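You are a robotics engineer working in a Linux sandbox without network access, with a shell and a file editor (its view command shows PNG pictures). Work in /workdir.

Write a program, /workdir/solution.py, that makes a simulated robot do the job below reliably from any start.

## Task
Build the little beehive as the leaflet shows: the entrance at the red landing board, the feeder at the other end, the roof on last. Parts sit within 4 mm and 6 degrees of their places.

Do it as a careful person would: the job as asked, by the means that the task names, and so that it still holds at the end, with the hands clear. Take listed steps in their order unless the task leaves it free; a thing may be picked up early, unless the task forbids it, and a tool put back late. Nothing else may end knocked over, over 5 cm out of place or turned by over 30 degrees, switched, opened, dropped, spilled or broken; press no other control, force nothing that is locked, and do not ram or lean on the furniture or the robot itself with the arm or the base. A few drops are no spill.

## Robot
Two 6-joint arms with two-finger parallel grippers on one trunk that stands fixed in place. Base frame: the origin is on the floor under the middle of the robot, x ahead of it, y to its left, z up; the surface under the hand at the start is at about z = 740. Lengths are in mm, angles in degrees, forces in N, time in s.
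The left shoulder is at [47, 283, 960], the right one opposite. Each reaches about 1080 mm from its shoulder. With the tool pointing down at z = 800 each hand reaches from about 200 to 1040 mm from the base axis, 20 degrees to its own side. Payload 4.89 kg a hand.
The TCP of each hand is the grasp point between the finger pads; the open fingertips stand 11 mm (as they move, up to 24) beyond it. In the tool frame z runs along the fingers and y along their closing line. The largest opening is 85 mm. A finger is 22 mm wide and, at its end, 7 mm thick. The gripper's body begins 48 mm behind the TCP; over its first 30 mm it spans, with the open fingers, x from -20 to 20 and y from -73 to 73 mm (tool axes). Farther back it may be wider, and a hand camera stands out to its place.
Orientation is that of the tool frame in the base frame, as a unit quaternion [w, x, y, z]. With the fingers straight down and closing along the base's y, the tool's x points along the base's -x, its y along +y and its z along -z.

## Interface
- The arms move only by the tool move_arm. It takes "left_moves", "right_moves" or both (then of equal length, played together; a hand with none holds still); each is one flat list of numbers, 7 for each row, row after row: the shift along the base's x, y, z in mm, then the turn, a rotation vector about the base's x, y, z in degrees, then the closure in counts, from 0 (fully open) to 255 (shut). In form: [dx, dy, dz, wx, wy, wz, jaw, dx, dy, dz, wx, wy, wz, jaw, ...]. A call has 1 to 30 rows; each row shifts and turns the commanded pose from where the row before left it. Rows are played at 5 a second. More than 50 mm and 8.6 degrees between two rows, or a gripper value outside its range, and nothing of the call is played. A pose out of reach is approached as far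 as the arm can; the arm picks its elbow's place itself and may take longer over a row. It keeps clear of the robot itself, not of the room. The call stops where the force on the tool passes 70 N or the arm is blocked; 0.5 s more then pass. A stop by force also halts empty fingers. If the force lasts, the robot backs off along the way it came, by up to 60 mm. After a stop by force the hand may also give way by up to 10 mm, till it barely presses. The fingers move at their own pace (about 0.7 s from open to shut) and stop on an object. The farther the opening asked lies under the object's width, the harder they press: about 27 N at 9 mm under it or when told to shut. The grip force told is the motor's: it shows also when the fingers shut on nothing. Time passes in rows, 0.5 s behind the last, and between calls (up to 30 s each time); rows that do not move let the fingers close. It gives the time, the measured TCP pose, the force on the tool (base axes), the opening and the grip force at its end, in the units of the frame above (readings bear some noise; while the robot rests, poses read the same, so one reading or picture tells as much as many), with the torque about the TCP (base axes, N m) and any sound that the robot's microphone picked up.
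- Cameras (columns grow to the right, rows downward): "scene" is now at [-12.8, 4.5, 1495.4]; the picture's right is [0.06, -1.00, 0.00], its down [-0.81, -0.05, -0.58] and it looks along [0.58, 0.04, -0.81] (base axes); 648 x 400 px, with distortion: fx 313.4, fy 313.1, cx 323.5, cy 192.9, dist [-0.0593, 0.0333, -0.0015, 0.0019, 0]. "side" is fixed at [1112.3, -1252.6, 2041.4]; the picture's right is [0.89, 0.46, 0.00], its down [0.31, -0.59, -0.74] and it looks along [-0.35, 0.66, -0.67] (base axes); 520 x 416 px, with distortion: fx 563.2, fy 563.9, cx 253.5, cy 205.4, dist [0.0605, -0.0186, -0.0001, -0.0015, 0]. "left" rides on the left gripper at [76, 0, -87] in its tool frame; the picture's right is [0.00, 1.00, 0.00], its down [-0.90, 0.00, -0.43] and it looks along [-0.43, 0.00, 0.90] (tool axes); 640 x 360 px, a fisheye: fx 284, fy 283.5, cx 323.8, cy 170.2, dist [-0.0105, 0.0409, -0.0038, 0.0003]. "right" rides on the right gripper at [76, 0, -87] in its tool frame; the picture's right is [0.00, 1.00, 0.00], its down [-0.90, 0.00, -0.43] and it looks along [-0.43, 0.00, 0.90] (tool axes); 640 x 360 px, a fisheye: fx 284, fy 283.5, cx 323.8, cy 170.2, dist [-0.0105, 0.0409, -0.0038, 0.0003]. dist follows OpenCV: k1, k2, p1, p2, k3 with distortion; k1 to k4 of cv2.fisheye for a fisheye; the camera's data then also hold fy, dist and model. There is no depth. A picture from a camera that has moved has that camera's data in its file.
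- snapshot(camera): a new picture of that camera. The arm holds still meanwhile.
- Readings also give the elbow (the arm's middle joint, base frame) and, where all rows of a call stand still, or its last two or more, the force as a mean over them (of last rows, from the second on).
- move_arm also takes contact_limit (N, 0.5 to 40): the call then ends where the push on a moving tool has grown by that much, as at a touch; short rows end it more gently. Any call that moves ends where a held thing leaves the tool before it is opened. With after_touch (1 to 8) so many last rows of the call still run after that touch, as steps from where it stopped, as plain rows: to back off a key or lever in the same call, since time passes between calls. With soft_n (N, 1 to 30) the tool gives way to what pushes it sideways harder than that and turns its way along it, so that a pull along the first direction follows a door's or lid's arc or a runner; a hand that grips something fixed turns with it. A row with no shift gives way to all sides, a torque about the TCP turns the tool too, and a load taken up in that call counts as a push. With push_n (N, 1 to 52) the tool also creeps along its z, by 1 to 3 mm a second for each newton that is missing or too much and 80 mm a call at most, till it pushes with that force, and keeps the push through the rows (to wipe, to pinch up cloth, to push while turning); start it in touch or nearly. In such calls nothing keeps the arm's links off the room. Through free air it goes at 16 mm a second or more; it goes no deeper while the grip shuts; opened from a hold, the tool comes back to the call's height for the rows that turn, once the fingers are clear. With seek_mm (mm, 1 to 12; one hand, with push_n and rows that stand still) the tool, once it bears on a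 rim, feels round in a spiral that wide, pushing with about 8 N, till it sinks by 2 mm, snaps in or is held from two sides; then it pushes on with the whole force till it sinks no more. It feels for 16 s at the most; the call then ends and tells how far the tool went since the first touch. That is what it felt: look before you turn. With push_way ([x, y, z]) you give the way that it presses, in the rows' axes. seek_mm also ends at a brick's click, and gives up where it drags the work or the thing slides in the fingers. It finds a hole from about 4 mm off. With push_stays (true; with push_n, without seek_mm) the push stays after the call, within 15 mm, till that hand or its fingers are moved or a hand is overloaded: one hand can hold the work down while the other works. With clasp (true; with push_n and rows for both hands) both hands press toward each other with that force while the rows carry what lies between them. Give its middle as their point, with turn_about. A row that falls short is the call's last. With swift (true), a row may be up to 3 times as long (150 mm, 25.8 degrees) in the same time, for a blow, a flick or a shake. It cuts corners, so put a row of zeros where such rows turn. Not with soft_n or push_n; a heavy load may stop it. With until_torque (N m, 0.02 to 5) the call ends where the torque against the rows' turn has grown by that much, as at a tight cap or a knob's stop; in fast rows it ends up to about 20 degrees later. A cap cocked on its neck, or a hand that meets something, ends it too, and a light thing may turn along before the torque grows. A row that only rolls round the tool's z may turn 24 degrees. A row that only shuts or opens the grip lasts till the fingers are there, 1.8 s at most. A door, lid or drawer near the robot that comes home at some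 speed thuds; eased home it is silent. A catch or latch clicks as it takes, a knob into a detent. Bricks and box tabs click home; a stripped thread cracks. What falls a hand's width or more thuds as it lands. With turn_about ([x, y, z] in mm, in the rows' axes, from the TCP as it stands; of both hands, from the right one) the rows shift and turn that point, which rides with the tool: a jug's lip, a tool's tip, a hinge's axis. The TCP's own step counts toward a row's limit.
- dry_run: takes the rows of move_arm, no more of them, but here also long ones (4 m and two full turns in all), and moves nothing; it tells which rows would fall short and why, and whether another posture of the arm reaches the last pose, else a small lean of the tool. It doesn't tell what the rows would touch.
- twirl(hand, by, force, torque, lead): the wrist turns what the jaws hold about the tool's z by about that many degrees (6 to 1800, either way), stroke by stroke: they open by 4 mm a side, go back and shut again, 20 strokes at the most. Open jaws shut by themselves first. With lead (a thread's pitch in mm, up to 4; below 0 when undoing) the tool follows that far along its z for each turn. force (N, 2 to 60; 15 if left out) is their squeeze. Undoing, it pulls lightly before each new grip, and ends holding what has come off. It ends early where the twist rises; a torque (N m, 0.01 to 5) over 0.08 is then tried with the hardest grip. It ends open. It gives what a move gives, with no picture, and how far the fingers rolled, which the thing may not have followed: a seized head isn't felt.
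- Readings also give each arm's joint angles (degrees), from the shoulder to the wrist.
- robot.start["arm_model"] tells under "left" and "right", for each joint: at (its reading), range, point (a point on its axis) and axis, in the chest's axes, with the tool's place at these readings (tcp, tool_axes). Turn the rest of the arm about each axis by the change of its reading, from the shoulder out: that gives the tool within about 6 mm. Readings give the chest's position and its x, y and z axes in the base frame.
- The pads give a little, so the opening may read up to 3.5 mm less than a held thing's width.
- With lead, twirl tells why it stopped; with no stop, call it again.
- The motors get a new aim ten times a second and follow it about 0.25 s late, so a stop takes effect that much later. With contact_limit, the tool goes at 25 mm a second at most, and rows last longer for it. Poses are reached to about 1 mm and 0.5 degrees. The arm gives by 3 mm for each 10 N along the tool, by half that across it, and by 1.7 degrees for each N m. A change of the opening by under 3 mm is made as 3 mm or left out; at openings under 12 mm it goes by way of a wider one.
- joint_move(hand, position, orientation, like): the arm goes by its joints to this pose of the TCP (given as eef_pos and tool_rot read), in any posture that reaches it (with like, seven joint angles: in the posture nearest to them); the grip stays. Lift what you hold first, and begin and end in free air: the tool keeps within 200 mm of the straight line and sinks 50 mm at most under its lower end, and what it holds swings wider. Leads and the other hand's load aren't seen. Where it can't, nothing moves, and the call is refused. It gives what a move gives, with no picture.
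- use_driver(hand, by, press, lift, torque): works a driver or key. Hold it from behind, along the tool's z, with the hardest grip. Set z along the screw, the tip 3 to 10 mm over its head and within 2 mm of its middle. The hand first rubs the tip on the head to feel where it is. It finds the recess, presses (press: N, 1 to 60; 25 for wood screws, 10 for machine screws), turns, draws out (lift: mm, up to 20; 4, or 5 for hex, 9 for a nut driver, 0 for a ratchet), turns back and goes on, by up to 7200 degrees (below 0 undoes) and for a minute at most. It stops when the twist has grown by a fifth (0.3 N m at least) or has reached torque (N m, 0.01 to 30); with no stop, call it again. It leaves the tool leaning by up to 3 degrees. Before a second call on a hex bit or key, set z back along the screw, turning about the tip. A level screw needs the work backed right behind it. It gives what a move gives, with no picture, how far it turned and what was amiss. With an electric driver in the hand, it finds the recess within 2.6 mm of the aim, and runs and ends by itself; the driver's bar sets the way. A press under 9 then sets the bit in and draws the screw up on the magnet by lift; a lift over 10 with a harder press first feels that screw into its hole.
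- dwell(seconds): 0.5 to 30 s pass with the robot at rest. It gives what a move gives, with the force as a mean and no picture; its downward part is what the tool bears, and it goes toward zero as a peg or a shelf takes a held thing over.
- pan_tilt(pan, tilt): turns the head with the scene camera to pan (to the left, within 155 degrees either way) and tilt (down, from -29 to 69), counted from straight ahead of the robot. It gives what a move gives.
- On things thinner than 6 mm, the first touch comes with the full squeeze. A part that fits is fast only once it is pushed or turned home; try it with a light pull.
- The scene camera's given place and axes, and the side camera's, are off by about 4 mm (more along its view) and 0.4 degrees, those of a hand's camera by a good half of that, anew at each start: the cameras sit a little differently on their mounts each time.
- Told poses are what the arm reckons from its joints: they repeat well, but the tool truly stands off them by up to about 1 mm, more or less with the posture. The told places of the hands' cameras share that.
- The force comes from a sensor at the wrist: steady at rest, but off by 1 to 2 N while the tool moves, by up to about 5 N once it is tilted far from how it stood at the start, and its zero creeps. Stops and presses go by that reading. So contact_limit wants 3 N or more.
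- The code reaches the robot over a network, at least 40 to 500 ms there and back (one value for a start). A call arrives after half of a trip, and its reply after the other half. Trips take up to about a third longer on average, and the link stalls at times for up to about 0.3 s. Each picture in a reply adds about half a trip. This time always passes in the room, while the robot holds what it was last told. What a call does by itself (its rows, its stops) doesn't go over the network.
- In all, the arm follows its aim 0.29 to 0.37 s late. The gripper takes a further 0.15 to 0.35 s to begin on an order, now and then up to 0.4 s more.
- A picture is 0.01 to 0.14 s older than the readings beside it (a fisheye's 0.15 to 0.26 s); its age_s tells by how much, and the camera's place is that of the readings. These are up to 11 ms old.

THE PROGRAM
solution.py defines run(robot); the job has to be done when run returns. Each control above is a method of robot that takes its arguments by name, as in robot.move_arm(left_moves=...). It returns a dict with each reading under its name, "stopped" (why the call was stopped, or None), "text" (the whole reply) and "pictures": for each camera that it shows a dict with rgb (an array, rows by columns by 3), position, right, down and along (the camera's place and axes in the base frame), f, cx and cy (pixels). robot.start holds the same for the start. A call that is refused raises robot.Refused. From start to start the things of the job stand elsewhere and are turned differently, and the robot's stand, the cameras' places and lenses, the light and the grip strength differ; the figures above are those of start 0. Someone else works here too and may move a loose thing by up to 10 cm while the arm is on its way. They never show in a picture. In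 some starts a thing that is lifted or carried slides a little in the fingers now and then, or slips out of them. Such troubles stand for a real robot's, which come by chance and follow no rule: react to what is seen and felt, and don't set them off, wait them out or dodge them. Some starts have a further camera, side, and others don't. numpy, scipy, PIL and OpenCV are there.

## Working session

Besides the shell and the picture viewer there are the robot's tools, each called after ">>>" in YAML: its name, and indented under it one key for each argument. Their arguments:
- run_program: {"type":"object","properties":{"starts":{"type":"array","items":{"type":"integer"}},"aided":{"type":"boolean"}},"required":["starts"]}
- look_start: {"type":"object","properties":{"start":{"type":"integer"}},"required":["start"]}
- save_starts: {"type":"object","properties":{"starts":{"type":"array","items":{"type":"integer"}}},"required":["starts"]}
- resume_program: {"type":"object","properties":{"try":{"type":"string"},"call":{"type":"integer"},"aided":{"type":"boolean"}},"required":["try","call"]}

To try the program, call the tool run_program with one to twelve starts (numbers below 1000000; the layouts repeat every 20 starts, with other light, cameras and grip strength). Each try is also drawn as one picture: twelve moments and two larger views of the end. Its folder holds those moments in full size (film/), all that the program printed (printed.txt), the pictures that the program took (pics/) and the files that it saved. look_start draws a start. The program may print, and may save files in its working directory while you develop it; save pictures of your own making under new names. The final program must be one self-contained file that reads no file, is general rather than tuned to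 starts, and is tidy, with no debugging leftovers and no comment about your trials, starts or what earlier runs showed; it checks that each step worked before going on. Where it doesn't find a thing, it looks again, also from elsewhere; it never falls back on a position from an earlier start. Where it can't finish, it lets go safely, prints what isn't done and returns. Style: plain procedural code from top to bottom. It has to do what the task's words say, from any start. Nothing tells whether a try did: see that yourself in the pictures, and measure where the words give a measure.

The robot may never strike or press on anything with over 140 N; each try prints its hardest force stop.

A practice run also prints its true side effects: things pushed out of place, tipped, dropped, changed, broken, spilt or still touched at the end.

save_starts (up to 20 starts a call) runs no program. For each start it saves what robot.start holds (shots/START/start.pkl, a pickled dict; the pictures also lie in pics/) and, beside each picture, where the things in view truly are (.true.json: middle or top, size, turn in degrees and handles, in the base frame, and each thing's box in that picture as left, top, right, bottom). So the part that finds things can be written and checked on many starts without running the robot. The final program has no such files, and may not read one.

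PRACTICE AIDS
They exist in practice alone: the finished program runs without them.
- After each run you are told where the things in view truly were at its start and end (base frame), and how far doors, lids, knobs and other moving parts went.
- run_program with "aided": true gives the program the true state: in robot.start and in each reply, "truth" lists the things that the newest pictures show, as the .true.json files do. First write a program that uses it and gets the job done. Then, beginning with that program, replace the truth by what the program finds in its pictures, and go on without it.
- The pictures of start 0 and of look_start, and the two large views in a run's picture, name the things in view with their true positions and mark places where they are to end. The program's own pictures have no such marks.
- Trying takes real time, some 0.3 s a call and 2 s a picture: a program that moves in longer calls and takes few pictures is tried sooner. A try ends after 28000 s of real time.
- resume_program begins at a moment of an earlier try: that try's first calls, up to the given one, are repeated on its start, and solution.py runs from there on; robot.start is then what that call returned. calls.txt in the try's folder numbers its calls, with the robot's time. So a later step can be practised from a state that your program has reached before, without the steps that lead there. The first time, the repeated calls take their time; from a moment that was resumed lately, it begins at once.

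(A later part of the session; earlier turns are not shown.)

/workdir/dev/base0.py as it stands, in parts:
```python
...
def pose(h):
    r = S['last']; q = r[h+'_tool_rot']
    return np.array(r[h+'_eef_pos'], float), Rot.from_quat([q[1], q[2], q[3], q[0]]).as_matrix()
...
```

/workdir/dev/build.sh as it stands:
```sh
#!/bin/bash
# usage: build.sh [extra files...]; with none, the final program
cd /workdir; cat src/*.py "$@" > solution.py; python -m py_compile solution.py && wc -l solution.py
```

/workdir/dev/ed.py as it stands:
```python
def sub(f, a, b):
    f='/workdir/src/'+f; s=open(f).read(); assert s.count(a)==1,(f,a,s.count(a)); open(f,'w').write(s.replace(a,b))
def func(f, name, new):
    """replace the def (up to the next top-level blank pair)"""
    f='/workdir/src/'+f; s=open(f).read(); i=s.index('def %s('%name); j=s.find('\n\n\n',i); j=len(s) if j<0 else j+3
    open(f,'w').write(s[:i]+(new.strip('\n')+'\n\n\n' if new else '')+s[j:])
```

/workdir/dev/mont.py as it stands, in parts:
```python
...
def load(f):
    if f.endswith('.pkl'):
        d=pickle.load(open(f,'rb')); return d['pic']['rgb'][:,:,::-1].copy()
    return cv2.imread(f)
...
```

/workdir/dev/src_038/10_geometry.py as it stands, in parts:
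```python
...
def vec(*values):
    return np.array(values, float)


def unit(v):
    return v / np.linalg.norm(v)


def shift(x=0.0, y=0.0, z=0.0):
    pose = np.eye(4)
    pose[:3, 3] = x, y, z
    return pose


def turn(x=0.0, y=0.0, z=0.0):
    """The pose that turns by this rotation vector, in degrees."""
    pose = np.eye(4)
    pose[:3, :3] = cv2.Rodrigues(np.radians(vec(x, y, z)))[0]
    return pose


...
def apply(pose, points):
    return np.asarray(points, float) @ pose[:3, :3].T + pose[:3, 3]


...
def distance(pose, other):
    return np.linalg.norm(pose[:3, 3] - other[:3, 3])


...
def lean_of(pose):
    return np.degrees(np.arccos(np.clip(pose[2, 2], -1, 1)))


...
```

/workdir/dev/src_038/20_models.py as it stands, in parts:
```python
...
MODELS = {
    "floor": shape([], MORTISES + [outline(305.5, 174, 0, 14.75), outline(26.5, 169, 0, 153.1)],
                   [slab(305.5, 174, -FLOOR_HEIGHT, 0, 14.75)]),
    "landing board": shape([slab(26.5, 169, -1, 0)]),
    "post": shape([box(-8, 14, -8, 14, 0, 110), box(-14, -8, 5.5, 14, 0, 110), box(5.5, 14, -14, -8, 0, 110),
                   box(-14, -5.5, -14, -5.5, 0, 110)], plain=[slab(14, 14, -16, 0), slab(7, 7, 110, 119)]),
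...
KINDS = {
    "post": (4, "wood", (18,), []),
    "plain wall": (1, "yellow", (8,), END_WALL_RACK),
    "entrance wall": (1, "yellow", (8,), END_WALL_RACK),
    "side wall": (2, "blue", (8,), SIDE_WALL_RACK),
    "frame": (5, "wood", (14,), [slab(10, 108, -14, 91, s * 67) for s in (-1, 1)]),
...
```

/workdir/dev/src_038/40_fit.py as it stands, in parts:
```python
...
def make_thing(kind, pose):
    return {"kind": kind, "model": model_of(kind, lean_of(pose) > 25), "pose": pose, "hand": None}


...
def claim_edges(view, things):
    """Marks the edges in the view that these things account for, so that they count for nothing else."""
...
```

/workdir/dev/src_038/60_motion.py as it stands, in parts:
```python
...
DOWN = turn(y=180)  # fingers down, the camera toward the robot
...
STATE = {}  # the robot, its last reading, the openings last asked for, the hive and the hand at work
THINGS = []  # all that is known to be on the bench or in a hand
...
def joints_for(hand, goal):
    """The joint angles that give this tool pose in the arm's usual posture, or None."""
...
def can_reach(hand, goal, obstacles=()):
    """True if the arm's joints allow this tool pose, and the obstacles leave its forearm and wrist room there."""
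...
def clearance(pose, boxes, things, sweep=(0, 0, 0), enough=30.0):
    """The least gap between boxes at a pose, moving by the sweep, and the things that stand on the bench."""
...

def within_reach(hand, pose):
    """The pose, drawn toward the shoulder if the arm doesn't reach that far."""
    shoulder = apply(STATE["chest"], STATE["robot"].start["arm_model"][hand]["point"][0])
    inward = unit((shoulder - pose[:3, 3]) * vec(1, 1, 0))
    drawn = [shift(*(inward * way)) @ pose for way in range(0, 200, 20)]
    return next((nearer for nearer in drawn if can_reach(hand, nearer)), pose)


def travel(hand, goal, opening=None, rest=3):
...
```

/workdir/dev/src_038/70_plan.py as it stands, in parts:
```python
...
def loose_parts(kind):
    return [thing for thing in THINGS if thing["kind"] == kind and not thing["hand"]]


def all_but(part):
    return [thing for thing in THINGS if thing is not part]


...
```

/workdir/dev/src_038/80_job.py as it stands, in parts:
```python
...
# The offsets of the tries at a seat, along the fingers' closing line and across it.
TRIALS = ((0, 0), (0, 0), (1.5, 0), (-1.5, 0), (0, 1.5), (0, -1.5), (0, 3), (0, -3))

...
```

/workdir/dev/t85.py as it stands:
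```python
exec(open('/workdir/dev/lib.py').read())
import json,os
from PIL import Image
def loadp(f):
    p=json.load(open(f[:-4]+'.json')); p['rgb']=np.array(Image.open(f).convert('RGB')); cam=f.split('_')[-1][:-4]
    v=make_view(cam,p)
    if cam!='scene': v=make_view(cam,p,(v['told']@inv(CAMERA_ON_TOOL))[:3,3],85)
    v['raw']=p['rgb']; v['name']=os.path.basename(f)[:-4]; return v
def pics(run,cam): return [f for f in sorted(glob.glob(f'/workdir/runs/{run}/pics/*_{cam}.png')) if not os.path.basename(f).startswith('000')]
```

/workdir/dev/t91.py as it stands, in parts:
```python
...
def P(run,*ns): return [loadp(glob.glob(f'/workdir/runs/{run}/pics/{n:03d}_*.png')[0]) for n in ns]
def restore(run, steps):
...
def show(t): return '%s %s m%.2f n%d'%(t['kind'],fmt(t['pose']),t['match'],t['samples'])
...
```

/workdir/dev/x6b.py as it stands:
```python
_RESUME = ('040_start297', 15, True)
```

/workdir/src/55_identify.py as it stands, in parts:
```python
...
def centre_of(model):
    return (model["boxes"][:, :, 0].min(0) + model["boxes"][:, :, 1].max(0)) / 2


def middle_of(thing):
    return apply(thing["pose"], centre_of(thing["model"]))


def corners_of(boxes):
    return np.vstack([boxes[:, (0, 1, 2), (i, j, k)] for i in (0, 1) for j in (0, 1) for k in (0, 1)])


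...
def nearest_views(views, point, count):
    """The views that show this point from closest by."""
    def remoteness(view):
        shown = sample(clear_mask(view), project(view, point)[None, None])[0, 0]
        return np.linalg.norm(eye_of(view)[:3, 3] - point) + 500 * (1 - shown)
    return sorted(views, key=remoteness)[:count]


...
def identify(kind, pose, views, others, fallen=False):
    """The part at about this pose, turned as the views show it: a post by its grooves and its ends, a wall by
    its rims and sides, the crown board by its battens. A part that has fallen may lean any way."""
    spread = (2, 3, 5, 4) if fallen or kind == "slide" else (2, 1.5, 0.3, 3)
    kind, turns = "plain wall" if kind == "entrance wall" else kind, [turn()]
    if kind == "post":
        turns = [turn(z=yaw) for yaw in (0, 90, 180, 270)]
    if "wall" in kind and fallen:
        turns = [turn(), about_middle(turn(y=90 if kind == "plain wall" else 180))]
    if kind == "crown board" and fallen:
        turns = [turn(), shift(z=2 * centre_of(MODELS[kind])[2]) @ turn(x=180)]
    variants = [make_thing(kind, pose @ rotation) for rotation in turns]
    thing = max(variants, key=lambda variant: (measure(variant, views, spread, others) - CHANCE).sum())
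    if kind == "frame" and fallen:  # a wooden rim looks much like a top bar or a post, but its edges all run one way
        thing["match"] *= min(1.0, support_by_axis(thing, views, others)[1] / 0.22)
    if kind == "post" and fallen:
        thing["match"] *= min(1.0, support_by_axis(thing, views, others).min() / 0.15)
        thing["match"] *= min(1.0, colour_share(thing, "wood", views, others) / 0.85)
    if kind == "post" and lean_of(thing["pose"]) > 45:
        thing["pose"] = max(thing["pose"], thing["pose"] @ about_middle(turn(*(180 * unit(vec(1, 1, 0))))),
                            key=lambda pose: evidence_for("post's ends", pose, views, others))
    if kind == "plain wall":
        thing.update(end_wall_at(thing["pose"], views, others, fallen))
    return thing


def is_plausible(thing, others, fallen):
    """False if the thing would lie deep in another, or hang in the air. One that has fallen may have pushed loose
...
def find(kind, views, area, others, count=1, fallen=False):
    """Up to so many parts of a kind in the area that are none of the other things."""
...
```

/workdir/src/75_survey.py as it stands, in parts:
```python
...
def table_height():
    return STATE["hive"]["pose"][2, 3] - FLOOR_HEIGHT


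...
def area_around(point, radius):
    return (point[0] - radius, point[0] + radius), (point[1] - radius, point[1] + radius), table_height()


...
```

```bash
cd /workdir; r=$(ls -td runs/*/ | head -1); echo $r; grep -v "TEXT\|^[a-z]" $r/log.txt | cut -c1-480 | head -60
```

```text
runs/042_start297/
 907.8  . 1 r 20  [385.4, -382.6, 1058.8] err [-1.0, 0.5, -0.3] [-0.2, -0.0, -0.2] F [0.4, -0.3, -0.3] [0.01, 0.07, 0.04] w 85.3 0.0 
 907.8  427 None [-17.4, -26.8, 0.0, 122.5, 95.9, 90.3, -87.2] [-17.33 -26.79   0.   122.46  95.89  90.3  -87.13]
 911.9  . 2 r 16  [386.9, -383.8, 1059.7] err [0.5, -0.6, 0.3] [0.0, 0.1, 0.0] F [0.1, -0.4, 0.1] [0.05, 0.03, 0.03] w 85.3 0.0 
 911.9  429 None [-17.7, -26.5, 0.0, 122.2, 95.7, 90.0, -17.7] [-17.7  -26.52   0.   122.15  95.63  90.   -17.71]
 915.9  . 3 r 16  [386.1, -382.7, 1059.4] err [-0.2, 0.5, 0.0] [-0.2, -0.4, -0.1] F [0.0, -0.6, 0.0] [0.06, 0.0, 0.04] w 85.3 0.0 
 915.9  431 None [-17.5, -26.9, 0.0, 122.5, 96.0, 90.0, 52.7] [-17.52 -26.93   0.   122.52  96.07  90.03  52.68]
 922.8  . 4 r 30  [391.8, -495.5, 1058.8] err [0.7, -1.1, -0.6] [-0.1, -0.5, 0.1] F [0.4, -0.5, -0.3] [0.06, 0.08, 0.05] w 85.3 0.0 
 925.4  . 5 r 9  [391.4, -494.6, 884.4] err [0.3, -0.2, 0.7] [0.0, 0.0, -0.3] F [0.6, -1.2, 0.2] [0.11, 0.1, 0.03] w 85.3 0.0 
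 925.4  435 None [-37.8, -2.1, 0.0, 129.6, 107.8, 87.6, -173.1] [ -37.82   -2.11    0.    129.65  107.76   87.56 -173.13]
 925.4  range [[-170.0, 170.0], [-95.0, 112.0], [0.0, 0.0], [2.0, 164.0], [-66.0, 273.0], [-170.0, 170.0], [-175.0, 175.0]]
 930.0  . 6 r 19  [323.2, -494.3, 882.2] err [0.3, 0.3, -0.4] [0.1, 0.1, 0.3] F [-0.2, -0.3, 0.3] [0.05, 0.0, 0.02] w 85.3 0.0 
 930.0  45 True [ -66.39  -34.29    0.    152.93  111.08   71.43 -112.63] None [-66.2, -33.9, 0.0, 152.9, 111.2, 71.5, -112.8] [ -66.22  -33.96    0.    152.84  111.16   71.47 -112.75]
 933.6  . 7 r 20  [322.8, -440.7, 883.2] err [-0.1, -13.9, 0.6] [1.3, 7.3, 18.5] F [-0.4, -0.3, 0.0] [0.05, -0.07, 0.03] w 85.3 0.0 SHORT out of reach, approached as far as the arm can: row 14 (row 14: the arm would meet the robot's body; short by 3.0 mm and 4.0 degrees) right joints allow a turn about the tool's z of: [180.0, -160.0] c
 933.6  -45 True [-25.24 -36.77   0.   161.39 143.53  96.64  18.65] fell short [-33.5, -37.7, 0.0, 158.6, 134.6, 91.5, -7.6] [-33.6  -37.84   0.   158.65 134.47  91.36  -7.8 ]
 938.9  . 8 r 22  [390.5, -427.0, 882.7] err [-0.2, -0.2, 0.1] [-0.0, 0.0, -0.4] F [0.1, 0.1, -0.2] [-0.09, 0.03, 0.01] w 85.3 0.0 
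 938.9  -135 True [-12.37  -3.65   0.   134.18 119.43 106.74 124.26] None [-12.4, -3.6, 0.0, 134.2, 119.3, 106.8, 124.5] [-12.43  -3.63   0.   134.11 119.25 106.71 124.58]
 945.8  . 9 r 30  [390.9, -477.4, 882.2] err [0.3, 0.8, -0.5] [0.0, 0.2, 0.2] F [0.3, -0.4, -0.1] [0.02, 0.08, 0.01] w 85.3 0.0 
 949.3  . 10 r 14  [390.1, -493.8, 882.8] err [-0.6, 0.8, 0.2] [0.1, -0.2, -0.0] F [0.6, -0.9, 0.0] [0.09, 0.13, 0.03] w 85.3 0.0 
 949.3  135 True [ -37.89   -1.97    0.    129.86  108.03   87.57 -173.32] None [-38.0, -2.2, 0.0, 130.1, 108.1, 87.4, -173.4] [ -37.99   -2.22    0.    130.07  108.09   87.39 -173.44]
 954.0  . 11 r 19  [323.5, -495.4, 882.5] err [0.6, -0.8, -0.1] [0.1, -0.2, 0.2] F [0.1, -0.7, -0.2] [0.11, 0.02, 0.02] w 85.3 0.0 
 954.0  45 True [ -66.39  -34.29    0.    152.93  111.08   71.43 -112.63] None [-66.6, -34.1, 0.0, 152.9, 111.1, 71.2, -113.1] [ -66.53  -34.01    0.    152.86  111.15   71.27 -112.97]
 954.0  END real 33 cpu 1
```

```bash
cd /workdir && cat > dev/t93.py <<'EOF'
exec(open('/workdir/dev/t91.py').read().split("if __name__")[0])
def search(run, kind, far, close, centre, steps, top=1):
    restore(run,steps)
    old=loose_parts(kind)[0]; print(run,'was',show(old)); THINGS[:]=all_but(old)
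    views=[claim_edges(v,THINGS) for v in P(run,*far)]
    found=find(kind,views,area_around(centre if centre else old['pose'][:2,3],200),THINGS,3,True)
    for f in found: print(run,'guess',show(f),flush=True)
    for guess in found[:top]:
        middle=middle_of(guess)
        vs=[claim_edges(v,THINGS) for v in P(run,*close)]+nearest_views(views,middle,1)
        parts=[identify(kind,guess['pose'],vs,THINGS,True)]+find(kind,vs,area_around(middle,50),THINGS,1,True)
        parts=[identify(kind,p['pose'],vs,THINGS,True) for p in parts]
        for p in parts: print(run,'close',show(p),'lowest %.1f'%(apply(p["pose"], corners_of(p["model"]["boxes"]))[:, 2].min()-table_height()),is_plausible(p,THINGS,True),flush=True)
if sys.argv[1]=='a':
    restore('040_start297',15)
    T=P('040_start297',435)[0]['tool']
    for d in (0,0.3,0.6,1,1.5):
        for s in (1,-1):
            U=T@turn(z=s*d); W=within_reach('right',U); print('j6 %.2f'%joints_for('right',U)[-1],'drawn by %.0f'%distance(U,W),'-> j6 %.1f'%joints_for('right',W)[-1])
    search('040_start287','cork',(423,426,428),(434,),None,15)
    search('040_start297','cork',(427,429,431),(418,),None,15)
    search('040_start287','crown board',(423,426,428),(431,434,437),None,15)
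else:
    search('040_start297','crown board',(471,473,475),(479,),(415,290),15)
    search('040_start297','crown board',(459,461,463),(467,),(415,290),15)
EOF
(timeout 500 python3 dev/t93.py a > dev/a.txt 2>&1 & timeout 500 python3 dev/t93.py b > dev/b.txt 2>&1; wait); cat dev/a.txt dev/b.txt
```

```text
j6 -173.37 drawn by 0 -> j6 -173.4
j6 -173.37 drawn by 0 -> j6 -173.4
j6 -173.07 drawn by 0 -> j6 -173.1
j6 -173.67 drawn by 160 -> j6 170.5
j6 -172.77 drawn by 0 -> j6 -172.8
j6 -173.97 drawn by 140 -> j6 173.3
j6 -172.37 drawn by 0 -> j6 -172.4
j6 -174.37 drawn by 140 -> j6 172.9
j6 -171.87 drawn by 0 -> j6 -171.9
j6 -174.87 drawn by 140 -> j6 172.4
040_start287 was cork [344.54, -252.52, 739.35, -0.05, -0.1, 10.0] m0.56 n332
040_start287 guess cork [345.15, -249.95, 736.95, 2.92, 0.05, -30.01] m0.58 n128
040_start287 guess cork [435.31, -453.52, 749.09, 74.76, 0.56, 91.32] m0.49 n179
040_start287 guess cork [434.28, -422.65, 749.44, 74.64, 0.71, 91.69] m0.46 n177
040_start287 close cork [344.44, -251.16, 738.69, 1.07, 0.91, -30.01] m0.57 n87 lowest -1.3 True
040_start287 close cork [344.85, -251.38, 738.92, -1.1, 0.35, 150.0] m0.56 n92 lowest -1.0 True
040_start297 was cork [339.3, -275.48, 738.65, 0.03, -0.11, -30.0] m0.59 n324
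040_start297 guess cork [339.13, -275.42, 737.65, -1.22, 1.19, -10.0] m0.60 n194
040_start297 guess cork [193.99, -428.07, 751.8, 64.16, -0.06, -90.07] m0.51 n143
040_start297 guess cork [339.04, -266.2, 768.37, 64.28, 1.34, 2.12] m0.31 n200
040_start297 close cork [339.83, -275.4, 738.89, 0.73, 1.46, -9.96] m0.60 n128 lowest -1.2 True
040_start297 close cork [340.08, -275.44, 738.81, -0.25, -1.07, 150.0] m0.60 n127 lowest -1.1 True
040_start287 was crown board [346.95, -425.72, 738.96, 0.06, -0.27, 93.55] m0.53 n1607
040_start287 guess crown board [371.9, -447.94, 762.64, -179.59, -0.04, -88.31] m0.69 n386
040_start287 guess crown board [389.97, -417.03, 907.91, 56.89, 62.59, 61.6] m0.30 n751
040_start287 close crown board [371.62, -447.83, 739.17, 0.07, 0.0, -88.31] m0.52 n1583 lowest -0.6 True
040_start287 close crown board [371.63, -447.83, 739.17, -0.08, -0.0, 91.69] m0.52 n1583 lowest -0.6 True
040_start297 was crown board [355.79, -471.29, 738.52, -0.05, 0.05, 85.54] m0.65 n1398
040_start297 guess crown board [239.3, 453.4, 846.58, -65.03, -11.64, 84.45] m0.37 n565
040_start297 close crown board [219.63, 453.92, 855.0, 113.55, -9.63, 85.16] m0.14 n399 lowest 10.6 True
040_start297 close crown board [252.8, 412.7, 875.69, 32.38, 60.64, -144.0] m0.37 n598 lowest -0.2 True
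040_start297 was crown board [355.79, -471.29, 738.52, -0.05, 0.05, 85.54] m0.65 n1398
040_start297 guess crown board [265.88, 384.88, 873.75, 45.85, -46.36, -54.93] m0.51 n600
040_start297 guess crown board [531.86, 255.23, 850.8, 2.26, -59.92, 177.56] m0.29 n812
```

```bash
cd /workdir && python3 - <<'EOF'
exec(open('dev/ed.py').read())
sub('55_identify.py', '''    if kind == "crown board" and fallen:
        turns = [turn(), shift(z=2 * centre_of(MODELS[kind])[2]) @ turn(x=180)]
''', '''    if kind == "crown board" and fallen:  # flat on its face it would show only its outline, which suits either way up
        over = shift(z=2 * centre_of(MODELS[kind])[2]) @ turn(x=180)
        turns = [rotation for rotation in (turn(), over) if lean_of(pose @ rotation) < 150]
''')
func('60_motion.py', 'within_reach', '''
def within_reach(hand, pose):
    """The pose, drawn toward the shoulder if the arm doesn't reach that far. The tool's roll has no part in that."""
    shoulder = apply(STATE["chest"], STATE["robot"].start["arm_model"][hand]["point"][0])
    inward = unit((shoulder - pose[:3, 3]) * vec(1, 1, 0))
    drawn = [shift(*(inward * way)) @ pose for way in range(0, 200, 20)]
    return next((nearer for nearer in drawn if can_reach(hand, nearer) or can_reach(hand, nearer @ turn(z=90))), pose)
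''')
sub('80_job.py', 'TRIALS = ((0, 0), (0, 0), (1.5, 0), (-1.5, 0), (0, 1.5), (0, -1.5), (0, 3), (0, -3))',
    'TRIALS = [(0, 0), (0, 0), (1.5, 0), (-1.5, 0)] + [(0, s * way) for way in (1.5, 3, 4.5, 6) for s in (1, -1)]')
EOF
grep -n "TRIALS\|within_reach" src/*.py; grep -n -A3 "def lean_of" src/*.py; python3 - <<'EOF'
exec(open('/workdir/dev/t91.py').read().split("if __name__")[0])
restore('040_start297',15)
T=P('040_start297',435)[0]['tool']
for d in (0,-0.6,-1.5):
    U=T@turn(z=d); print('j6 %.2f'%joints_for('right',U)[-1],'drawn by %.0f'%distance(U,within_reach('right',U)))
U=shift(1000,-283,1250)@DOWN; print('far', distance(U,within_reach('right',U)))
print(TRIALS @ turn(z=90)[:2,:2].T)
for run,far,name in (('040_start287',(423,426,428),'parts_040_start287'),('040_start297',(427,429,431),'parts_040_start297')):
    restore(run,15); THINGS[:]=all_but(loose_parts('crown board')[0])
    p=pickle.load(open(f'/workdir/dev/{name}.pkl','rb'))[0]
    print(show(p),'->',show(identify('crown board',p['pose'],[claim_edges(v,THINGS) for v in P(run,*far)],THINGS,True)))
EOF
dev/build.sh dev/tail.py dev/x6.py dev/x6b.py
```

```text
src/60_motion.py:179:def within_reach(hand, pose):
src/60_motion.py:191:    across = [within_reach(hand, at_height(pose, height)) for pose in (first[-1], last[0])]
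src/80_job.py:4:TRIALS = [(0, 0), (0, 0), (1.5, 0), (-1.5, 0)] + [(0, s * way) for way in (1.5, 3, 4.5, 6) for s in (1, -1)]
src/80_job.py:128:    for offset in TRIALS @ turn(z=closing)[:2, :2].T:
src/10_geometry.py:49:def lean_of(pose):
src/10_geometry.py-50-    return np.degrees(np.arccos(np.clip(pose[2, 2], -1, 1)))
src/10_geometry.py-51-
src/10_geometry.py-52-
j6 -173.37 drawn by 0
j6 -173.97 drawn by 0
j6 -174.87 drawn by 0
far 0.0
[[ 0.   0. ]
 [ 0.   0. ]
 [ 0.   1.5]
 [-0.  -1.5]
 [-1.5  0. ]
 [ 1.5 -0. ]
 [-3.   0. ]
 [ 3.  -0. ]
 [-4.5  0. ]
 [ 4.5 -0. ]
 [-6.   0. ]
 [ 6.  -0. ]]
crown board [371.55, -447.52, 763.2, 179.82, 0.03, 91.71] m0.58 n514 -> crown board [372.0, -447.91, 738.88, -0.01, -0.05, 91.71] m0.58 n1223
crown board [356.51, -460.38, 762.78, 179.92, -0.0, 85.41] m0.68 n221 -> crown board [356.77, -460.72, 739.02, 0.1, -0.05, 85.44] m0.63 n1136
1959 solution.py
```

>>> resume_program:
  try: "040_start297"
  call: 377

```text
start 297: the program ran to its end; ended at 2018 s after 286 calls; force stops 0; side effects: none; picture: runs/043_start297/film.png
truly, at the start (base frame, mm): grooved post middle [320.0, 30.0, 810.0], turned -90.0 degrees; grooved post middle [320.0, -28.0, 810.0], turned -90.0 degrees; grooved post middle [320.0, -86.0, 810.0], turned -90.0 degrees; grooved post middle [320.0, -144.0, 810.0], turned -90.0 degrees; notched side wall middle [602.0, 218.0, 803.0], turned -90.0 degrees; notched side wall middle [560.0, 218.0, 803.0], turned -90.0 degrees; plain end wall middle [518.0, 288.0, 803.0], turned -90.0 degrees; entrance wall middle [513.0, 148.0, 803.0], turned -90.0 degrees; entrance slide middle [320.0, -186.0, 781.0], turned 0.0 degrees; syrup feeder middle [552.0, -325.0, 799.0], turned -90.0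 degrees; comb frame middle [552.0, -361.0, 800.0], turned -90.0 degrees; comb frame middle [552.0, -397.0, 800.0], turned -90.0 degrees; comb frame middle [552.0, -433.0, 800.0], turned -90.0 degrees; comb frame middle [552.0, -469.0, 800.0], turned -90.0 degrees; comb frame middle [552.0, -505.0, 800.0], turned -90.0 degrees; crown board middle [356.0, -471.0, 752.0], turned -94.0 degrees
truly, at the end (base frame, mm): grooved post middle [418.0, -209.0, 816.0], turned 179.0 degrees; grooved post middle [418.0, 28.0, 815.0], turned 91.0 degrees; grooved post middle [552.0, 28.0, 816.0], turned -2.0 degrees; grooved post middle [552.0, -208.0, 816.0], turned -90.0 degrees; notched side wall middle [418.0, -90.0, 819.0], turned -90.0 degrees; notched side wall middle [552.0, -91.0, 819.0], turned -90.0 degrees; plain end wall middle [485.0, 28.0, 819.0], turned 0.0 degrees; entrance wall middle [485.0, -213.0, 819.0], turned 0.0 degrees; entrance slide middle [485.0, -225.0, 787.0], turned 0.0 degrees; syrup feeder middle [485.0, -1.0, 827.0], turned 90.0 degrees; comb frame middle [484.0, -37.0, 828.0], turned -90.0 degrees; comb frame middle [485.0, -144.0, 828.0], turned -90.0 degrees; comb frame middle [484.0, -109.0, 828.0], turned -90.0 degrees; comb frame middle [486.0, -73.0, 828.0], turned -90.0 degrees; crown board middle [485.0, -90.0, 886.0], turned -90.0 degrees; cork bung middle [340.0, -275.0, 751.0], turned -47.0 degrees
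Not fitted: crown board, cork, roof
```

```bash
cd /workdir; r=$(ls -td runs/*/ | head -1); echo $r; grep "< \(find\|confirmed\|fit_part\|sits\)\|SHORT\|Traceback\|END" $r/log.txt | cut -c1-200; dev/build.sh && cp solution.py dev/solution_043.py && rm -rf dev/src_043 && cp -r src dev/src_043 && diff dev/solution_038.py solution.py
```

```text
runs/043_start297/
 916.3    < find (crown board[390.6, -673.0, 866.6, -172.4, -49.1, 80.0]m0.36, crown board[151.7, -599.5, 824.2, 90.1, 6.9, 50.1]m0.31, crown board[442.4, -417.6, 877.2, 178.3, 66.8, -2.0]m0.26)
 973.1     < find ()
 973.1    < confirmed False post rack[319.7, -177.7, 756.7, 0.0, -0.0, -90.1]m0.46
1027.2     < find ()
1027.2    < confirmed False post rack[319.7, -177.7, 756.7, 0.0, -0.0, -90.1]m0.46
1083.7     < find ()
1083.7    < confirmed False post rack[319.7, -177.7, 756.7, 0.0, -0.0, -90.1]m0.46
1131.0    < find (crown board[264.6, -455.2, 870.9, 28.8, 56.4, -146.7]m0.45, crown board[429.7, -671.9, 867.4, 179.7, 49.4, -90.3]m0.35)
1165.7     . 40 r 26  [227.2, -488.1, 1058.8] err [7.0, 1.0, 50.5] [1.2, 1.9, -3.3] F [0.7, -0.6, -0.5] [0.11, 0.1, 0.04] w 85.3 0.0 SHORT out of reach, approached as far as the arm can: row 19 (row 1
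1173.7     < find (crown board[263.6, -436.0, 877.0, 46.3, 47.7, -125.3]m0.51)
1173.7    < confirmed True crown board[263.6, -436.5, 877.0, 46.2, 47.8, -125.5]m0.52
1226.9     < find (crown board[141.3, -589.8, 892.0, 90.0, -28.6, 51.6]m0.45)
1282.0      . 86 r 4  [183.8, -563.5, 1054.9] err [-0.8, -0.2, 31.3] [0.1, 0.4, 0.2] F [0.6, -0.3, 0.1] [-0.02, 0.1, -0.01] w 85.3 0.0 SHORT out of reach, approached as far as the arm can: row 1 (row 
1282.0      < find (crown board[98.6, -639.0, 875.7, 35.0, 61.0, 129.0]m0.28)
1282.0     < confirmed False post rack[319.7, -177.7, 756.7, 0.0, -0.0, -90.1]m0.46
1328.7     < find (crown board[240.0, -399.9, 825.5, 61.1, 1.7, -91.1]m0.45, crown board[412.9, -661.7, 879.0, 175.4, 49.2, -96.1]m0.36)
1361.8      . 94 r 16  [195.2, -366.1, 1004.1] err [-0.4, -0.1, 41.2] [0.2, -0.0, 0.0] F [0.7, 0.8, 0.6] [-0.08, 0.11, -0.04] w 85.3 0.0 SHORT out of reach, approached as far as the arm can: row 11 (r
1366.4      < find (crown board[262.1, -355.5, 854.9, 1.5, 59.1, -178.3]m0.61)
1366.4     < confirmed True crown board[262.1, -355.6, 855.0, 1.6, 59.1, -178.2]m0.60
1423.4     < find (crown board[147.1, -530.1, 853.7, 89.8, -8.6, 54.7]m0.35, crown board[238.4, -219.2, 825.2, 105.5, 4.2, 91.0]m0.26)
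1465.0      . 156 r 19  [190.1, -515.0, 985.2] err [-0.7, -11.8, -0.1] [0.6, -1.5, -13.7] F [1.3, -0.4, 0.1] [0.0, 0.21, -0.02] w 85.3 0.0 SHORT out of reach, approached as far as the arm can: row 14 
1465.0      < find (crown board[105.5, -600.0, 814.7, 74.2, 1.2, 179.6]m0.27)
1465.0     < confirmed False post rack[319.7, -177.7, 756.7, 0.0, -0.0, -90.1]m0.46
1496.2      . 157 r 30  [191.4, -513.4, 985.1] err [-68.0, -192.1, -0.1] [26.0, 4.4, 146.9] F [1.2, -0.1, 0.6] [-0.01, 0.19, -0.02] w 85.3 0.0 SHORT out of reach, approached as far as the arm can: row
1497.2      . 158 r 30  [191.6, -512.3, 985.1] err [-24.5, -259.2, 31.5] [-2.2, -1.6, 168.1] F [1.0, -0.3, 0.4] [-0.01, 0.16, -0.01] w 85.3 0.0 SHORT out of reach, approached as far as the arm can: ro
1498.3      . 159 r 20  [191.6, -512.4, 985.1] err [-24.5, -327.0, 31.5] [2.1, -0.4, -101.9] F [1.0, -0.3, 0.3] [-0.02, 0.16, -0.02] w 85.3 0.0 SHORT out of reach, approached as far as the arm can: ro
1499.3      . 160 r 14  [191.6, -512.4, 985.1] err [-92.3, -327.0, 31.5] [1.1, -1.5, -11.9] F [0.8, -0.2, 0.1] [-0.03, 0.15, -0.01] w 85.3 0.0 SHORT out of reach, approached as far as the arm can: row
1499.3      < find ()
1499.3     < confirmed False post rack[319.7, -177.7, 756.7, 0.0, -0.0, -90.1]m0.46
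1535.4     < find (crown board[264.4, -454.8, 869.6, 28.0, 56.5, -147.5]m0.49)
1570.0      . 168 r 26  [226.3, -487.8, 1059.5] err [6.2, 0.8, 52.5] [1.3, 2.2, -3.6] F [1.1, -0.5, 0.0] [0.08, 0.17, 0.04] w 85.3 0.0 SHORT out of reach, approached as far as the arm can: row 19 (row
1578.0      < find (crown board[245.2, -405.0, 841.1, 61.1, 15.2, -98.4]m0.50)
1578.0     < confirmed True crown board[245.2, -405.4, 841.2, 61.1, 15.3, -98.5]m0.50
1631.7     < find (crown board[140.8, -570.0, 891.3, 90.0, -28.2, 52.8]m0.45, crown board[236.6, -486.2, 822.2, -105.1, 1.6, -90.7]m0.34)
1685.3      . 217 r 30  [176.4, -551.5, 1063.2] err [-7.8, -8.1, 0.4] [8.9, 3.7, 16.5] F [1.4, -0.3, 0.1] [0.0, 0.2, -0.04] w 85.3 0.0 SHORT out of reach, approached as far as the arm can: row 28 (row
1685.3      < find ()
1685.3     < confirmed False post rack[319.7, -177.7, 756.7, 0.0, -0.0, -90.1]m0.46
1727.9      . 220 r 30  [234.4, -519.3, 950.3] err [3.4, 0.5, -0.4] [2.0, 6.1, -13.6] F [1.4, -0.1, 0.2] [0.0, 0.24, 0.06] w 85.3 0.0 SHORT out of reach, approached as far as the arm can: row 29 (row 
1733.2      < find ()
1733.2     < confirmed False post rack[319.7, -177.7, 756.7, 0.0, -0.0, -90.1]m0.46
1780.8     < find (crown board[264.2, -454.7, 870.3, 28.3, 56.5, -147.2]m0.50)
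1815.5      . 231 r 26  [227.0, -487.1, 1059.7] err [7.1, 1.4, 52.0] [0.9, 2.3, -3.9] F [1.8, -0.2, -0.2] [0.05, 0.26, 0.05] w 85.3 0.0 SHORT out of reach, approached as far as the arm can: row 19 (ro
1823.5      < find (crown board[263.3, -435.6, 876.4, 46.5, 47.4, -125.0]m0.50)
1823.5     < confirmed True crown board[263.0, -434.9, 875.8, 46.9, 47.0, -124.5]m0.51
1877.0     < find (crown board[123.9, -610.5, 874.2, 90.0, -28.5, 51.6]m0.49, crown board[237.1, -505.2, 823.1, -105.1, 1.3, -90.5]m0.35, crown board[443.6, -422.3, 875.5, 171.6, 66.7, -9.4]m0.26)
1933.9      < find ()
1933.9     < confirmed False post rack[319.7, -177.7, 756.7, 0.0, -0.0, -90.1]m0.46
1982.0      < find (crown board[250.9, -505.2, 831.1, -112.2, 5.4, -92.5]m0.34)
1982.0     < confirmed True crown board[251.8, -505.9, 833.1, -112.2, 5.1, -92.4]m0.35
1982.0  < fit_part False
2018.1  END real 3481 cpu 2794
1844 solution.py
743c743
<     its rims and sides. A part that has fallen may lean any way."""
---
>     its rims and sides, the crown board by its battens. A part that has fallen may lean any way."""
749a750,752
>     if kind == "crown board" and fallen:  # flat on its face it would show only its outline, which suits either way up
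>         over = shift(z=2 * centre_of(MODELS[kind])[2]) @ turn(x=180)
>         turns = [rotation for rotation in (turn(), over) if lean_of(pose @ rotation) < 150]
1024c1027
<     """The pose, drawn toward the shoulder if the arm doesn't reach that far."""
---
>     """The pose, drawn toward the shoulder if the arm doesn't reach that far. The tool's roll has no part in that."""
1028c1031
<     return next((nearer for nearer in drawn if can_reach(hand, nearer)), pose)
---
>     return next((nearer for nearer in drawn if can_reach(hand, nearer) or can_reach(hand, nearer @ turn(z=90))), pose)
1435c1438
< TRIALS = ((0, 0), (0, 0), (1.5, 0), (-1.5, 0), (0, 1.5), (0, -1.5), (0, 3), (0, -3))
---
> TRIALS = [(0, 0), (0, 0), (1.5, 0), (-1.5, 0)] + [(0, s * way) for way in (1.5, 3, 4.5, 6) for s in (1, -1)]
```

```bash
cd /workdir && for r in 042 043; do head -22 runs/${r}_start297/log.txt | grep "TEXT\|right_eef\|right_grip_w" | cut -c1-160; done; python3 - <<'EOF'
exec(open('dev/ed.py').read())
func('55_identify.py', 'is_plausible', '''
def is_plausible(thing, others, fallen):
    """False if the thing would lie deep in another, or hang in the air. One that has fallen may have pushed loose
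    things aside, but must not be mistaken for one of its own colour. A broad board leans only on something."""
    def tolerance(kind):
        is_pushed = fallen and kind in KINDS and KINDS[kind][1] != KINDS[thing["kind"]][1]
        return np.inf if "rack" in kind else 12 if kind in ("leaflet", "table") else 9 if is_pushed else 4

    pose, boxes = thing["pose"], thing["model"]["boxes"]
    needs_prop = thing["kind"] in ("crown board", "roof") and lean_of(pose) > 15
    return (all(clearance(pose, boxes, [other]) > -tolerance(other["kind"]) for other in others)
            and clearance(pose, boxes, [other for other in others if other["kind"] != "table" or not needs_prop]) < 20)
''')
EOF
cat > dev/t94.py <<'EOF'
exec(open('/workdir/dev/t91.py').read().split("if __name__")[0])
def pose_of(v):
    T=shift(*v[:3]); T[:3,:3]=Rotation.from_euler('xyz',v[3:],degrees=True).as_matrix(); return T
if sys.argv[1]=='a':
    restore('040_start297',15); THINGS[:]=all_but(loose_parts('crown board')[0])
    for v in ([263.6,-436.5,877.0,46.2,47.8,-125.5],[262.1,-355.6,855.0,1.6,59.1,-178.2],[245.2,-405.4,841.2,61.1,15.3,-98.5],[251.8,-505.9,833.1,-112.2,5.1,-92.4],[141.3,-589.8,892.0,90.0,-28.6,51.6],[390.6,-673.0,866.6,-172.4,-49.1,80.0],[252.8,412.7,875.69,32.38,60.64,-144.0],[356.4,-460.2,739,0,0,85],[485,-90,873.5,0,0,90]):
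        print(v,is_plausible(make_thing('crown board',pose_of(v)),THINGS,True))
    t=time.process_time()
    views=[claim_edges(v,THINGS) for v in P('040_start297',427,429,431)]
    print([show(f) for f in find('crown board',views,area_around((356,-460),200),THINGS,3,True)],time.process_time()-t)
else:
    fs=pics('040_start295','left'); restore('040_start295',17); old=loose_parts('roof')[0]; print(show(old)); THINGS[:]=all_but(old); t=time.process_time()
    views=[claim_edges(v,THINGS) for v in P('040_start295',523,525,527)]
    print([show(f) for f in find('roof',views,area_around(old['pose'][:2,3],200),THINGS,3,True)],time.process_time()-t)
EOF
(timeout 200 python3 dev/t94.py a > dev/a.txt 2>&1 & timeout 200 python3 dev/t94.py b > dev/b.txt 2>&1; wait); cat dev/a.txt dev/b.txt
```

```text
 933.6  TEXT clock: 933.6 / left_eef_pos: [429.8, 600.9, 1078.9] / left_tool_rot: [-0.001, 0.003, 1.0, 0.001] / left_wrist_force: [0.1, 0.6, -0.4] / left_ft_tor
 903.0  TEXT None clock: 903.0
right_eef_pos: [485.4, -38.2, 947.5]
right_grip_width: 13.9
[263.6, -436.5, 877.0, 46.2, 47.8, -125.5] False
[262.1, -355.6, 855.0, 1.6, 59.1, -178.2] False
[245.2, -405.4, 841.2, 61.1, 15.3, -98.5] False
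[251.8, -505.9, 833.1, -112.2, 5.1, -92.4] False
[141.3, -589.8, 892.0, 90.0, -28.6, 51.6] False
[390.6, -673.0, 866.6, -172.4, -49.1, 80.0] False
[252.8, 412.7, 875.69, 32.38, 60.64, -144.0] False
[356.4, -460.2, 739, 0, 0, 85] True
[485, -90, 873.5, 0, 0, 90] False
['crown board [356.77, -460.72, 739.03, 0.1, -0.06, 85.44] m0.63 n1136'] 171.057513852
roof [510.91, 350.53, 738.93, -0.24, 0.11, 90.99] m0.57 n986
['roof [484.41, 430.35, 738.2, -0.69, 0.18, 91.67] m0.63 n593'] 134.749219928
```

```bash
cd /workdir && dev/build.sh && cp solution.py dev/solution_044.py && rm -rf dev/src_044 && cp -r src dev/src_044 && grep -c "development hooks\|_RESUME\|pickle" solution.py; awk '{ if (length($0) > m) m = length($0) } END { print m }' solution.py; grep -n -B3 -A3 "^def rests_of\|^def travel" solution.py | cut -c1-100
```

```text
1845 solution.py
0
123
778-            and clearance(pose, boxes, [other for other in others if other["kind"] != "table" or
779-
780-
781:def rests_of(kind, fallen):
782-    """The poses in which a part may stand or lie. After a fall it may lean any way, and lie on 
783-    rests = [shift(z=height) for height in KINDS[kind][2]]
784-    if kind == "slide":
--
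1032-    return next((nearer for nearer in drawn if can_reach(hand, nearer) or can_reach(hand, neare
1033-
1034-
1035:def travel(hand, goal, opening=None, rest=3):
1036-    """Goes up, across and down to the goal, clear of all that is known."""
1037-    first, last = way_out(hand, tool_pose(hand)), way_out(hand, goal)[::-1]
1038-    height = cruising_height(hand, first[-1], last[0])
```

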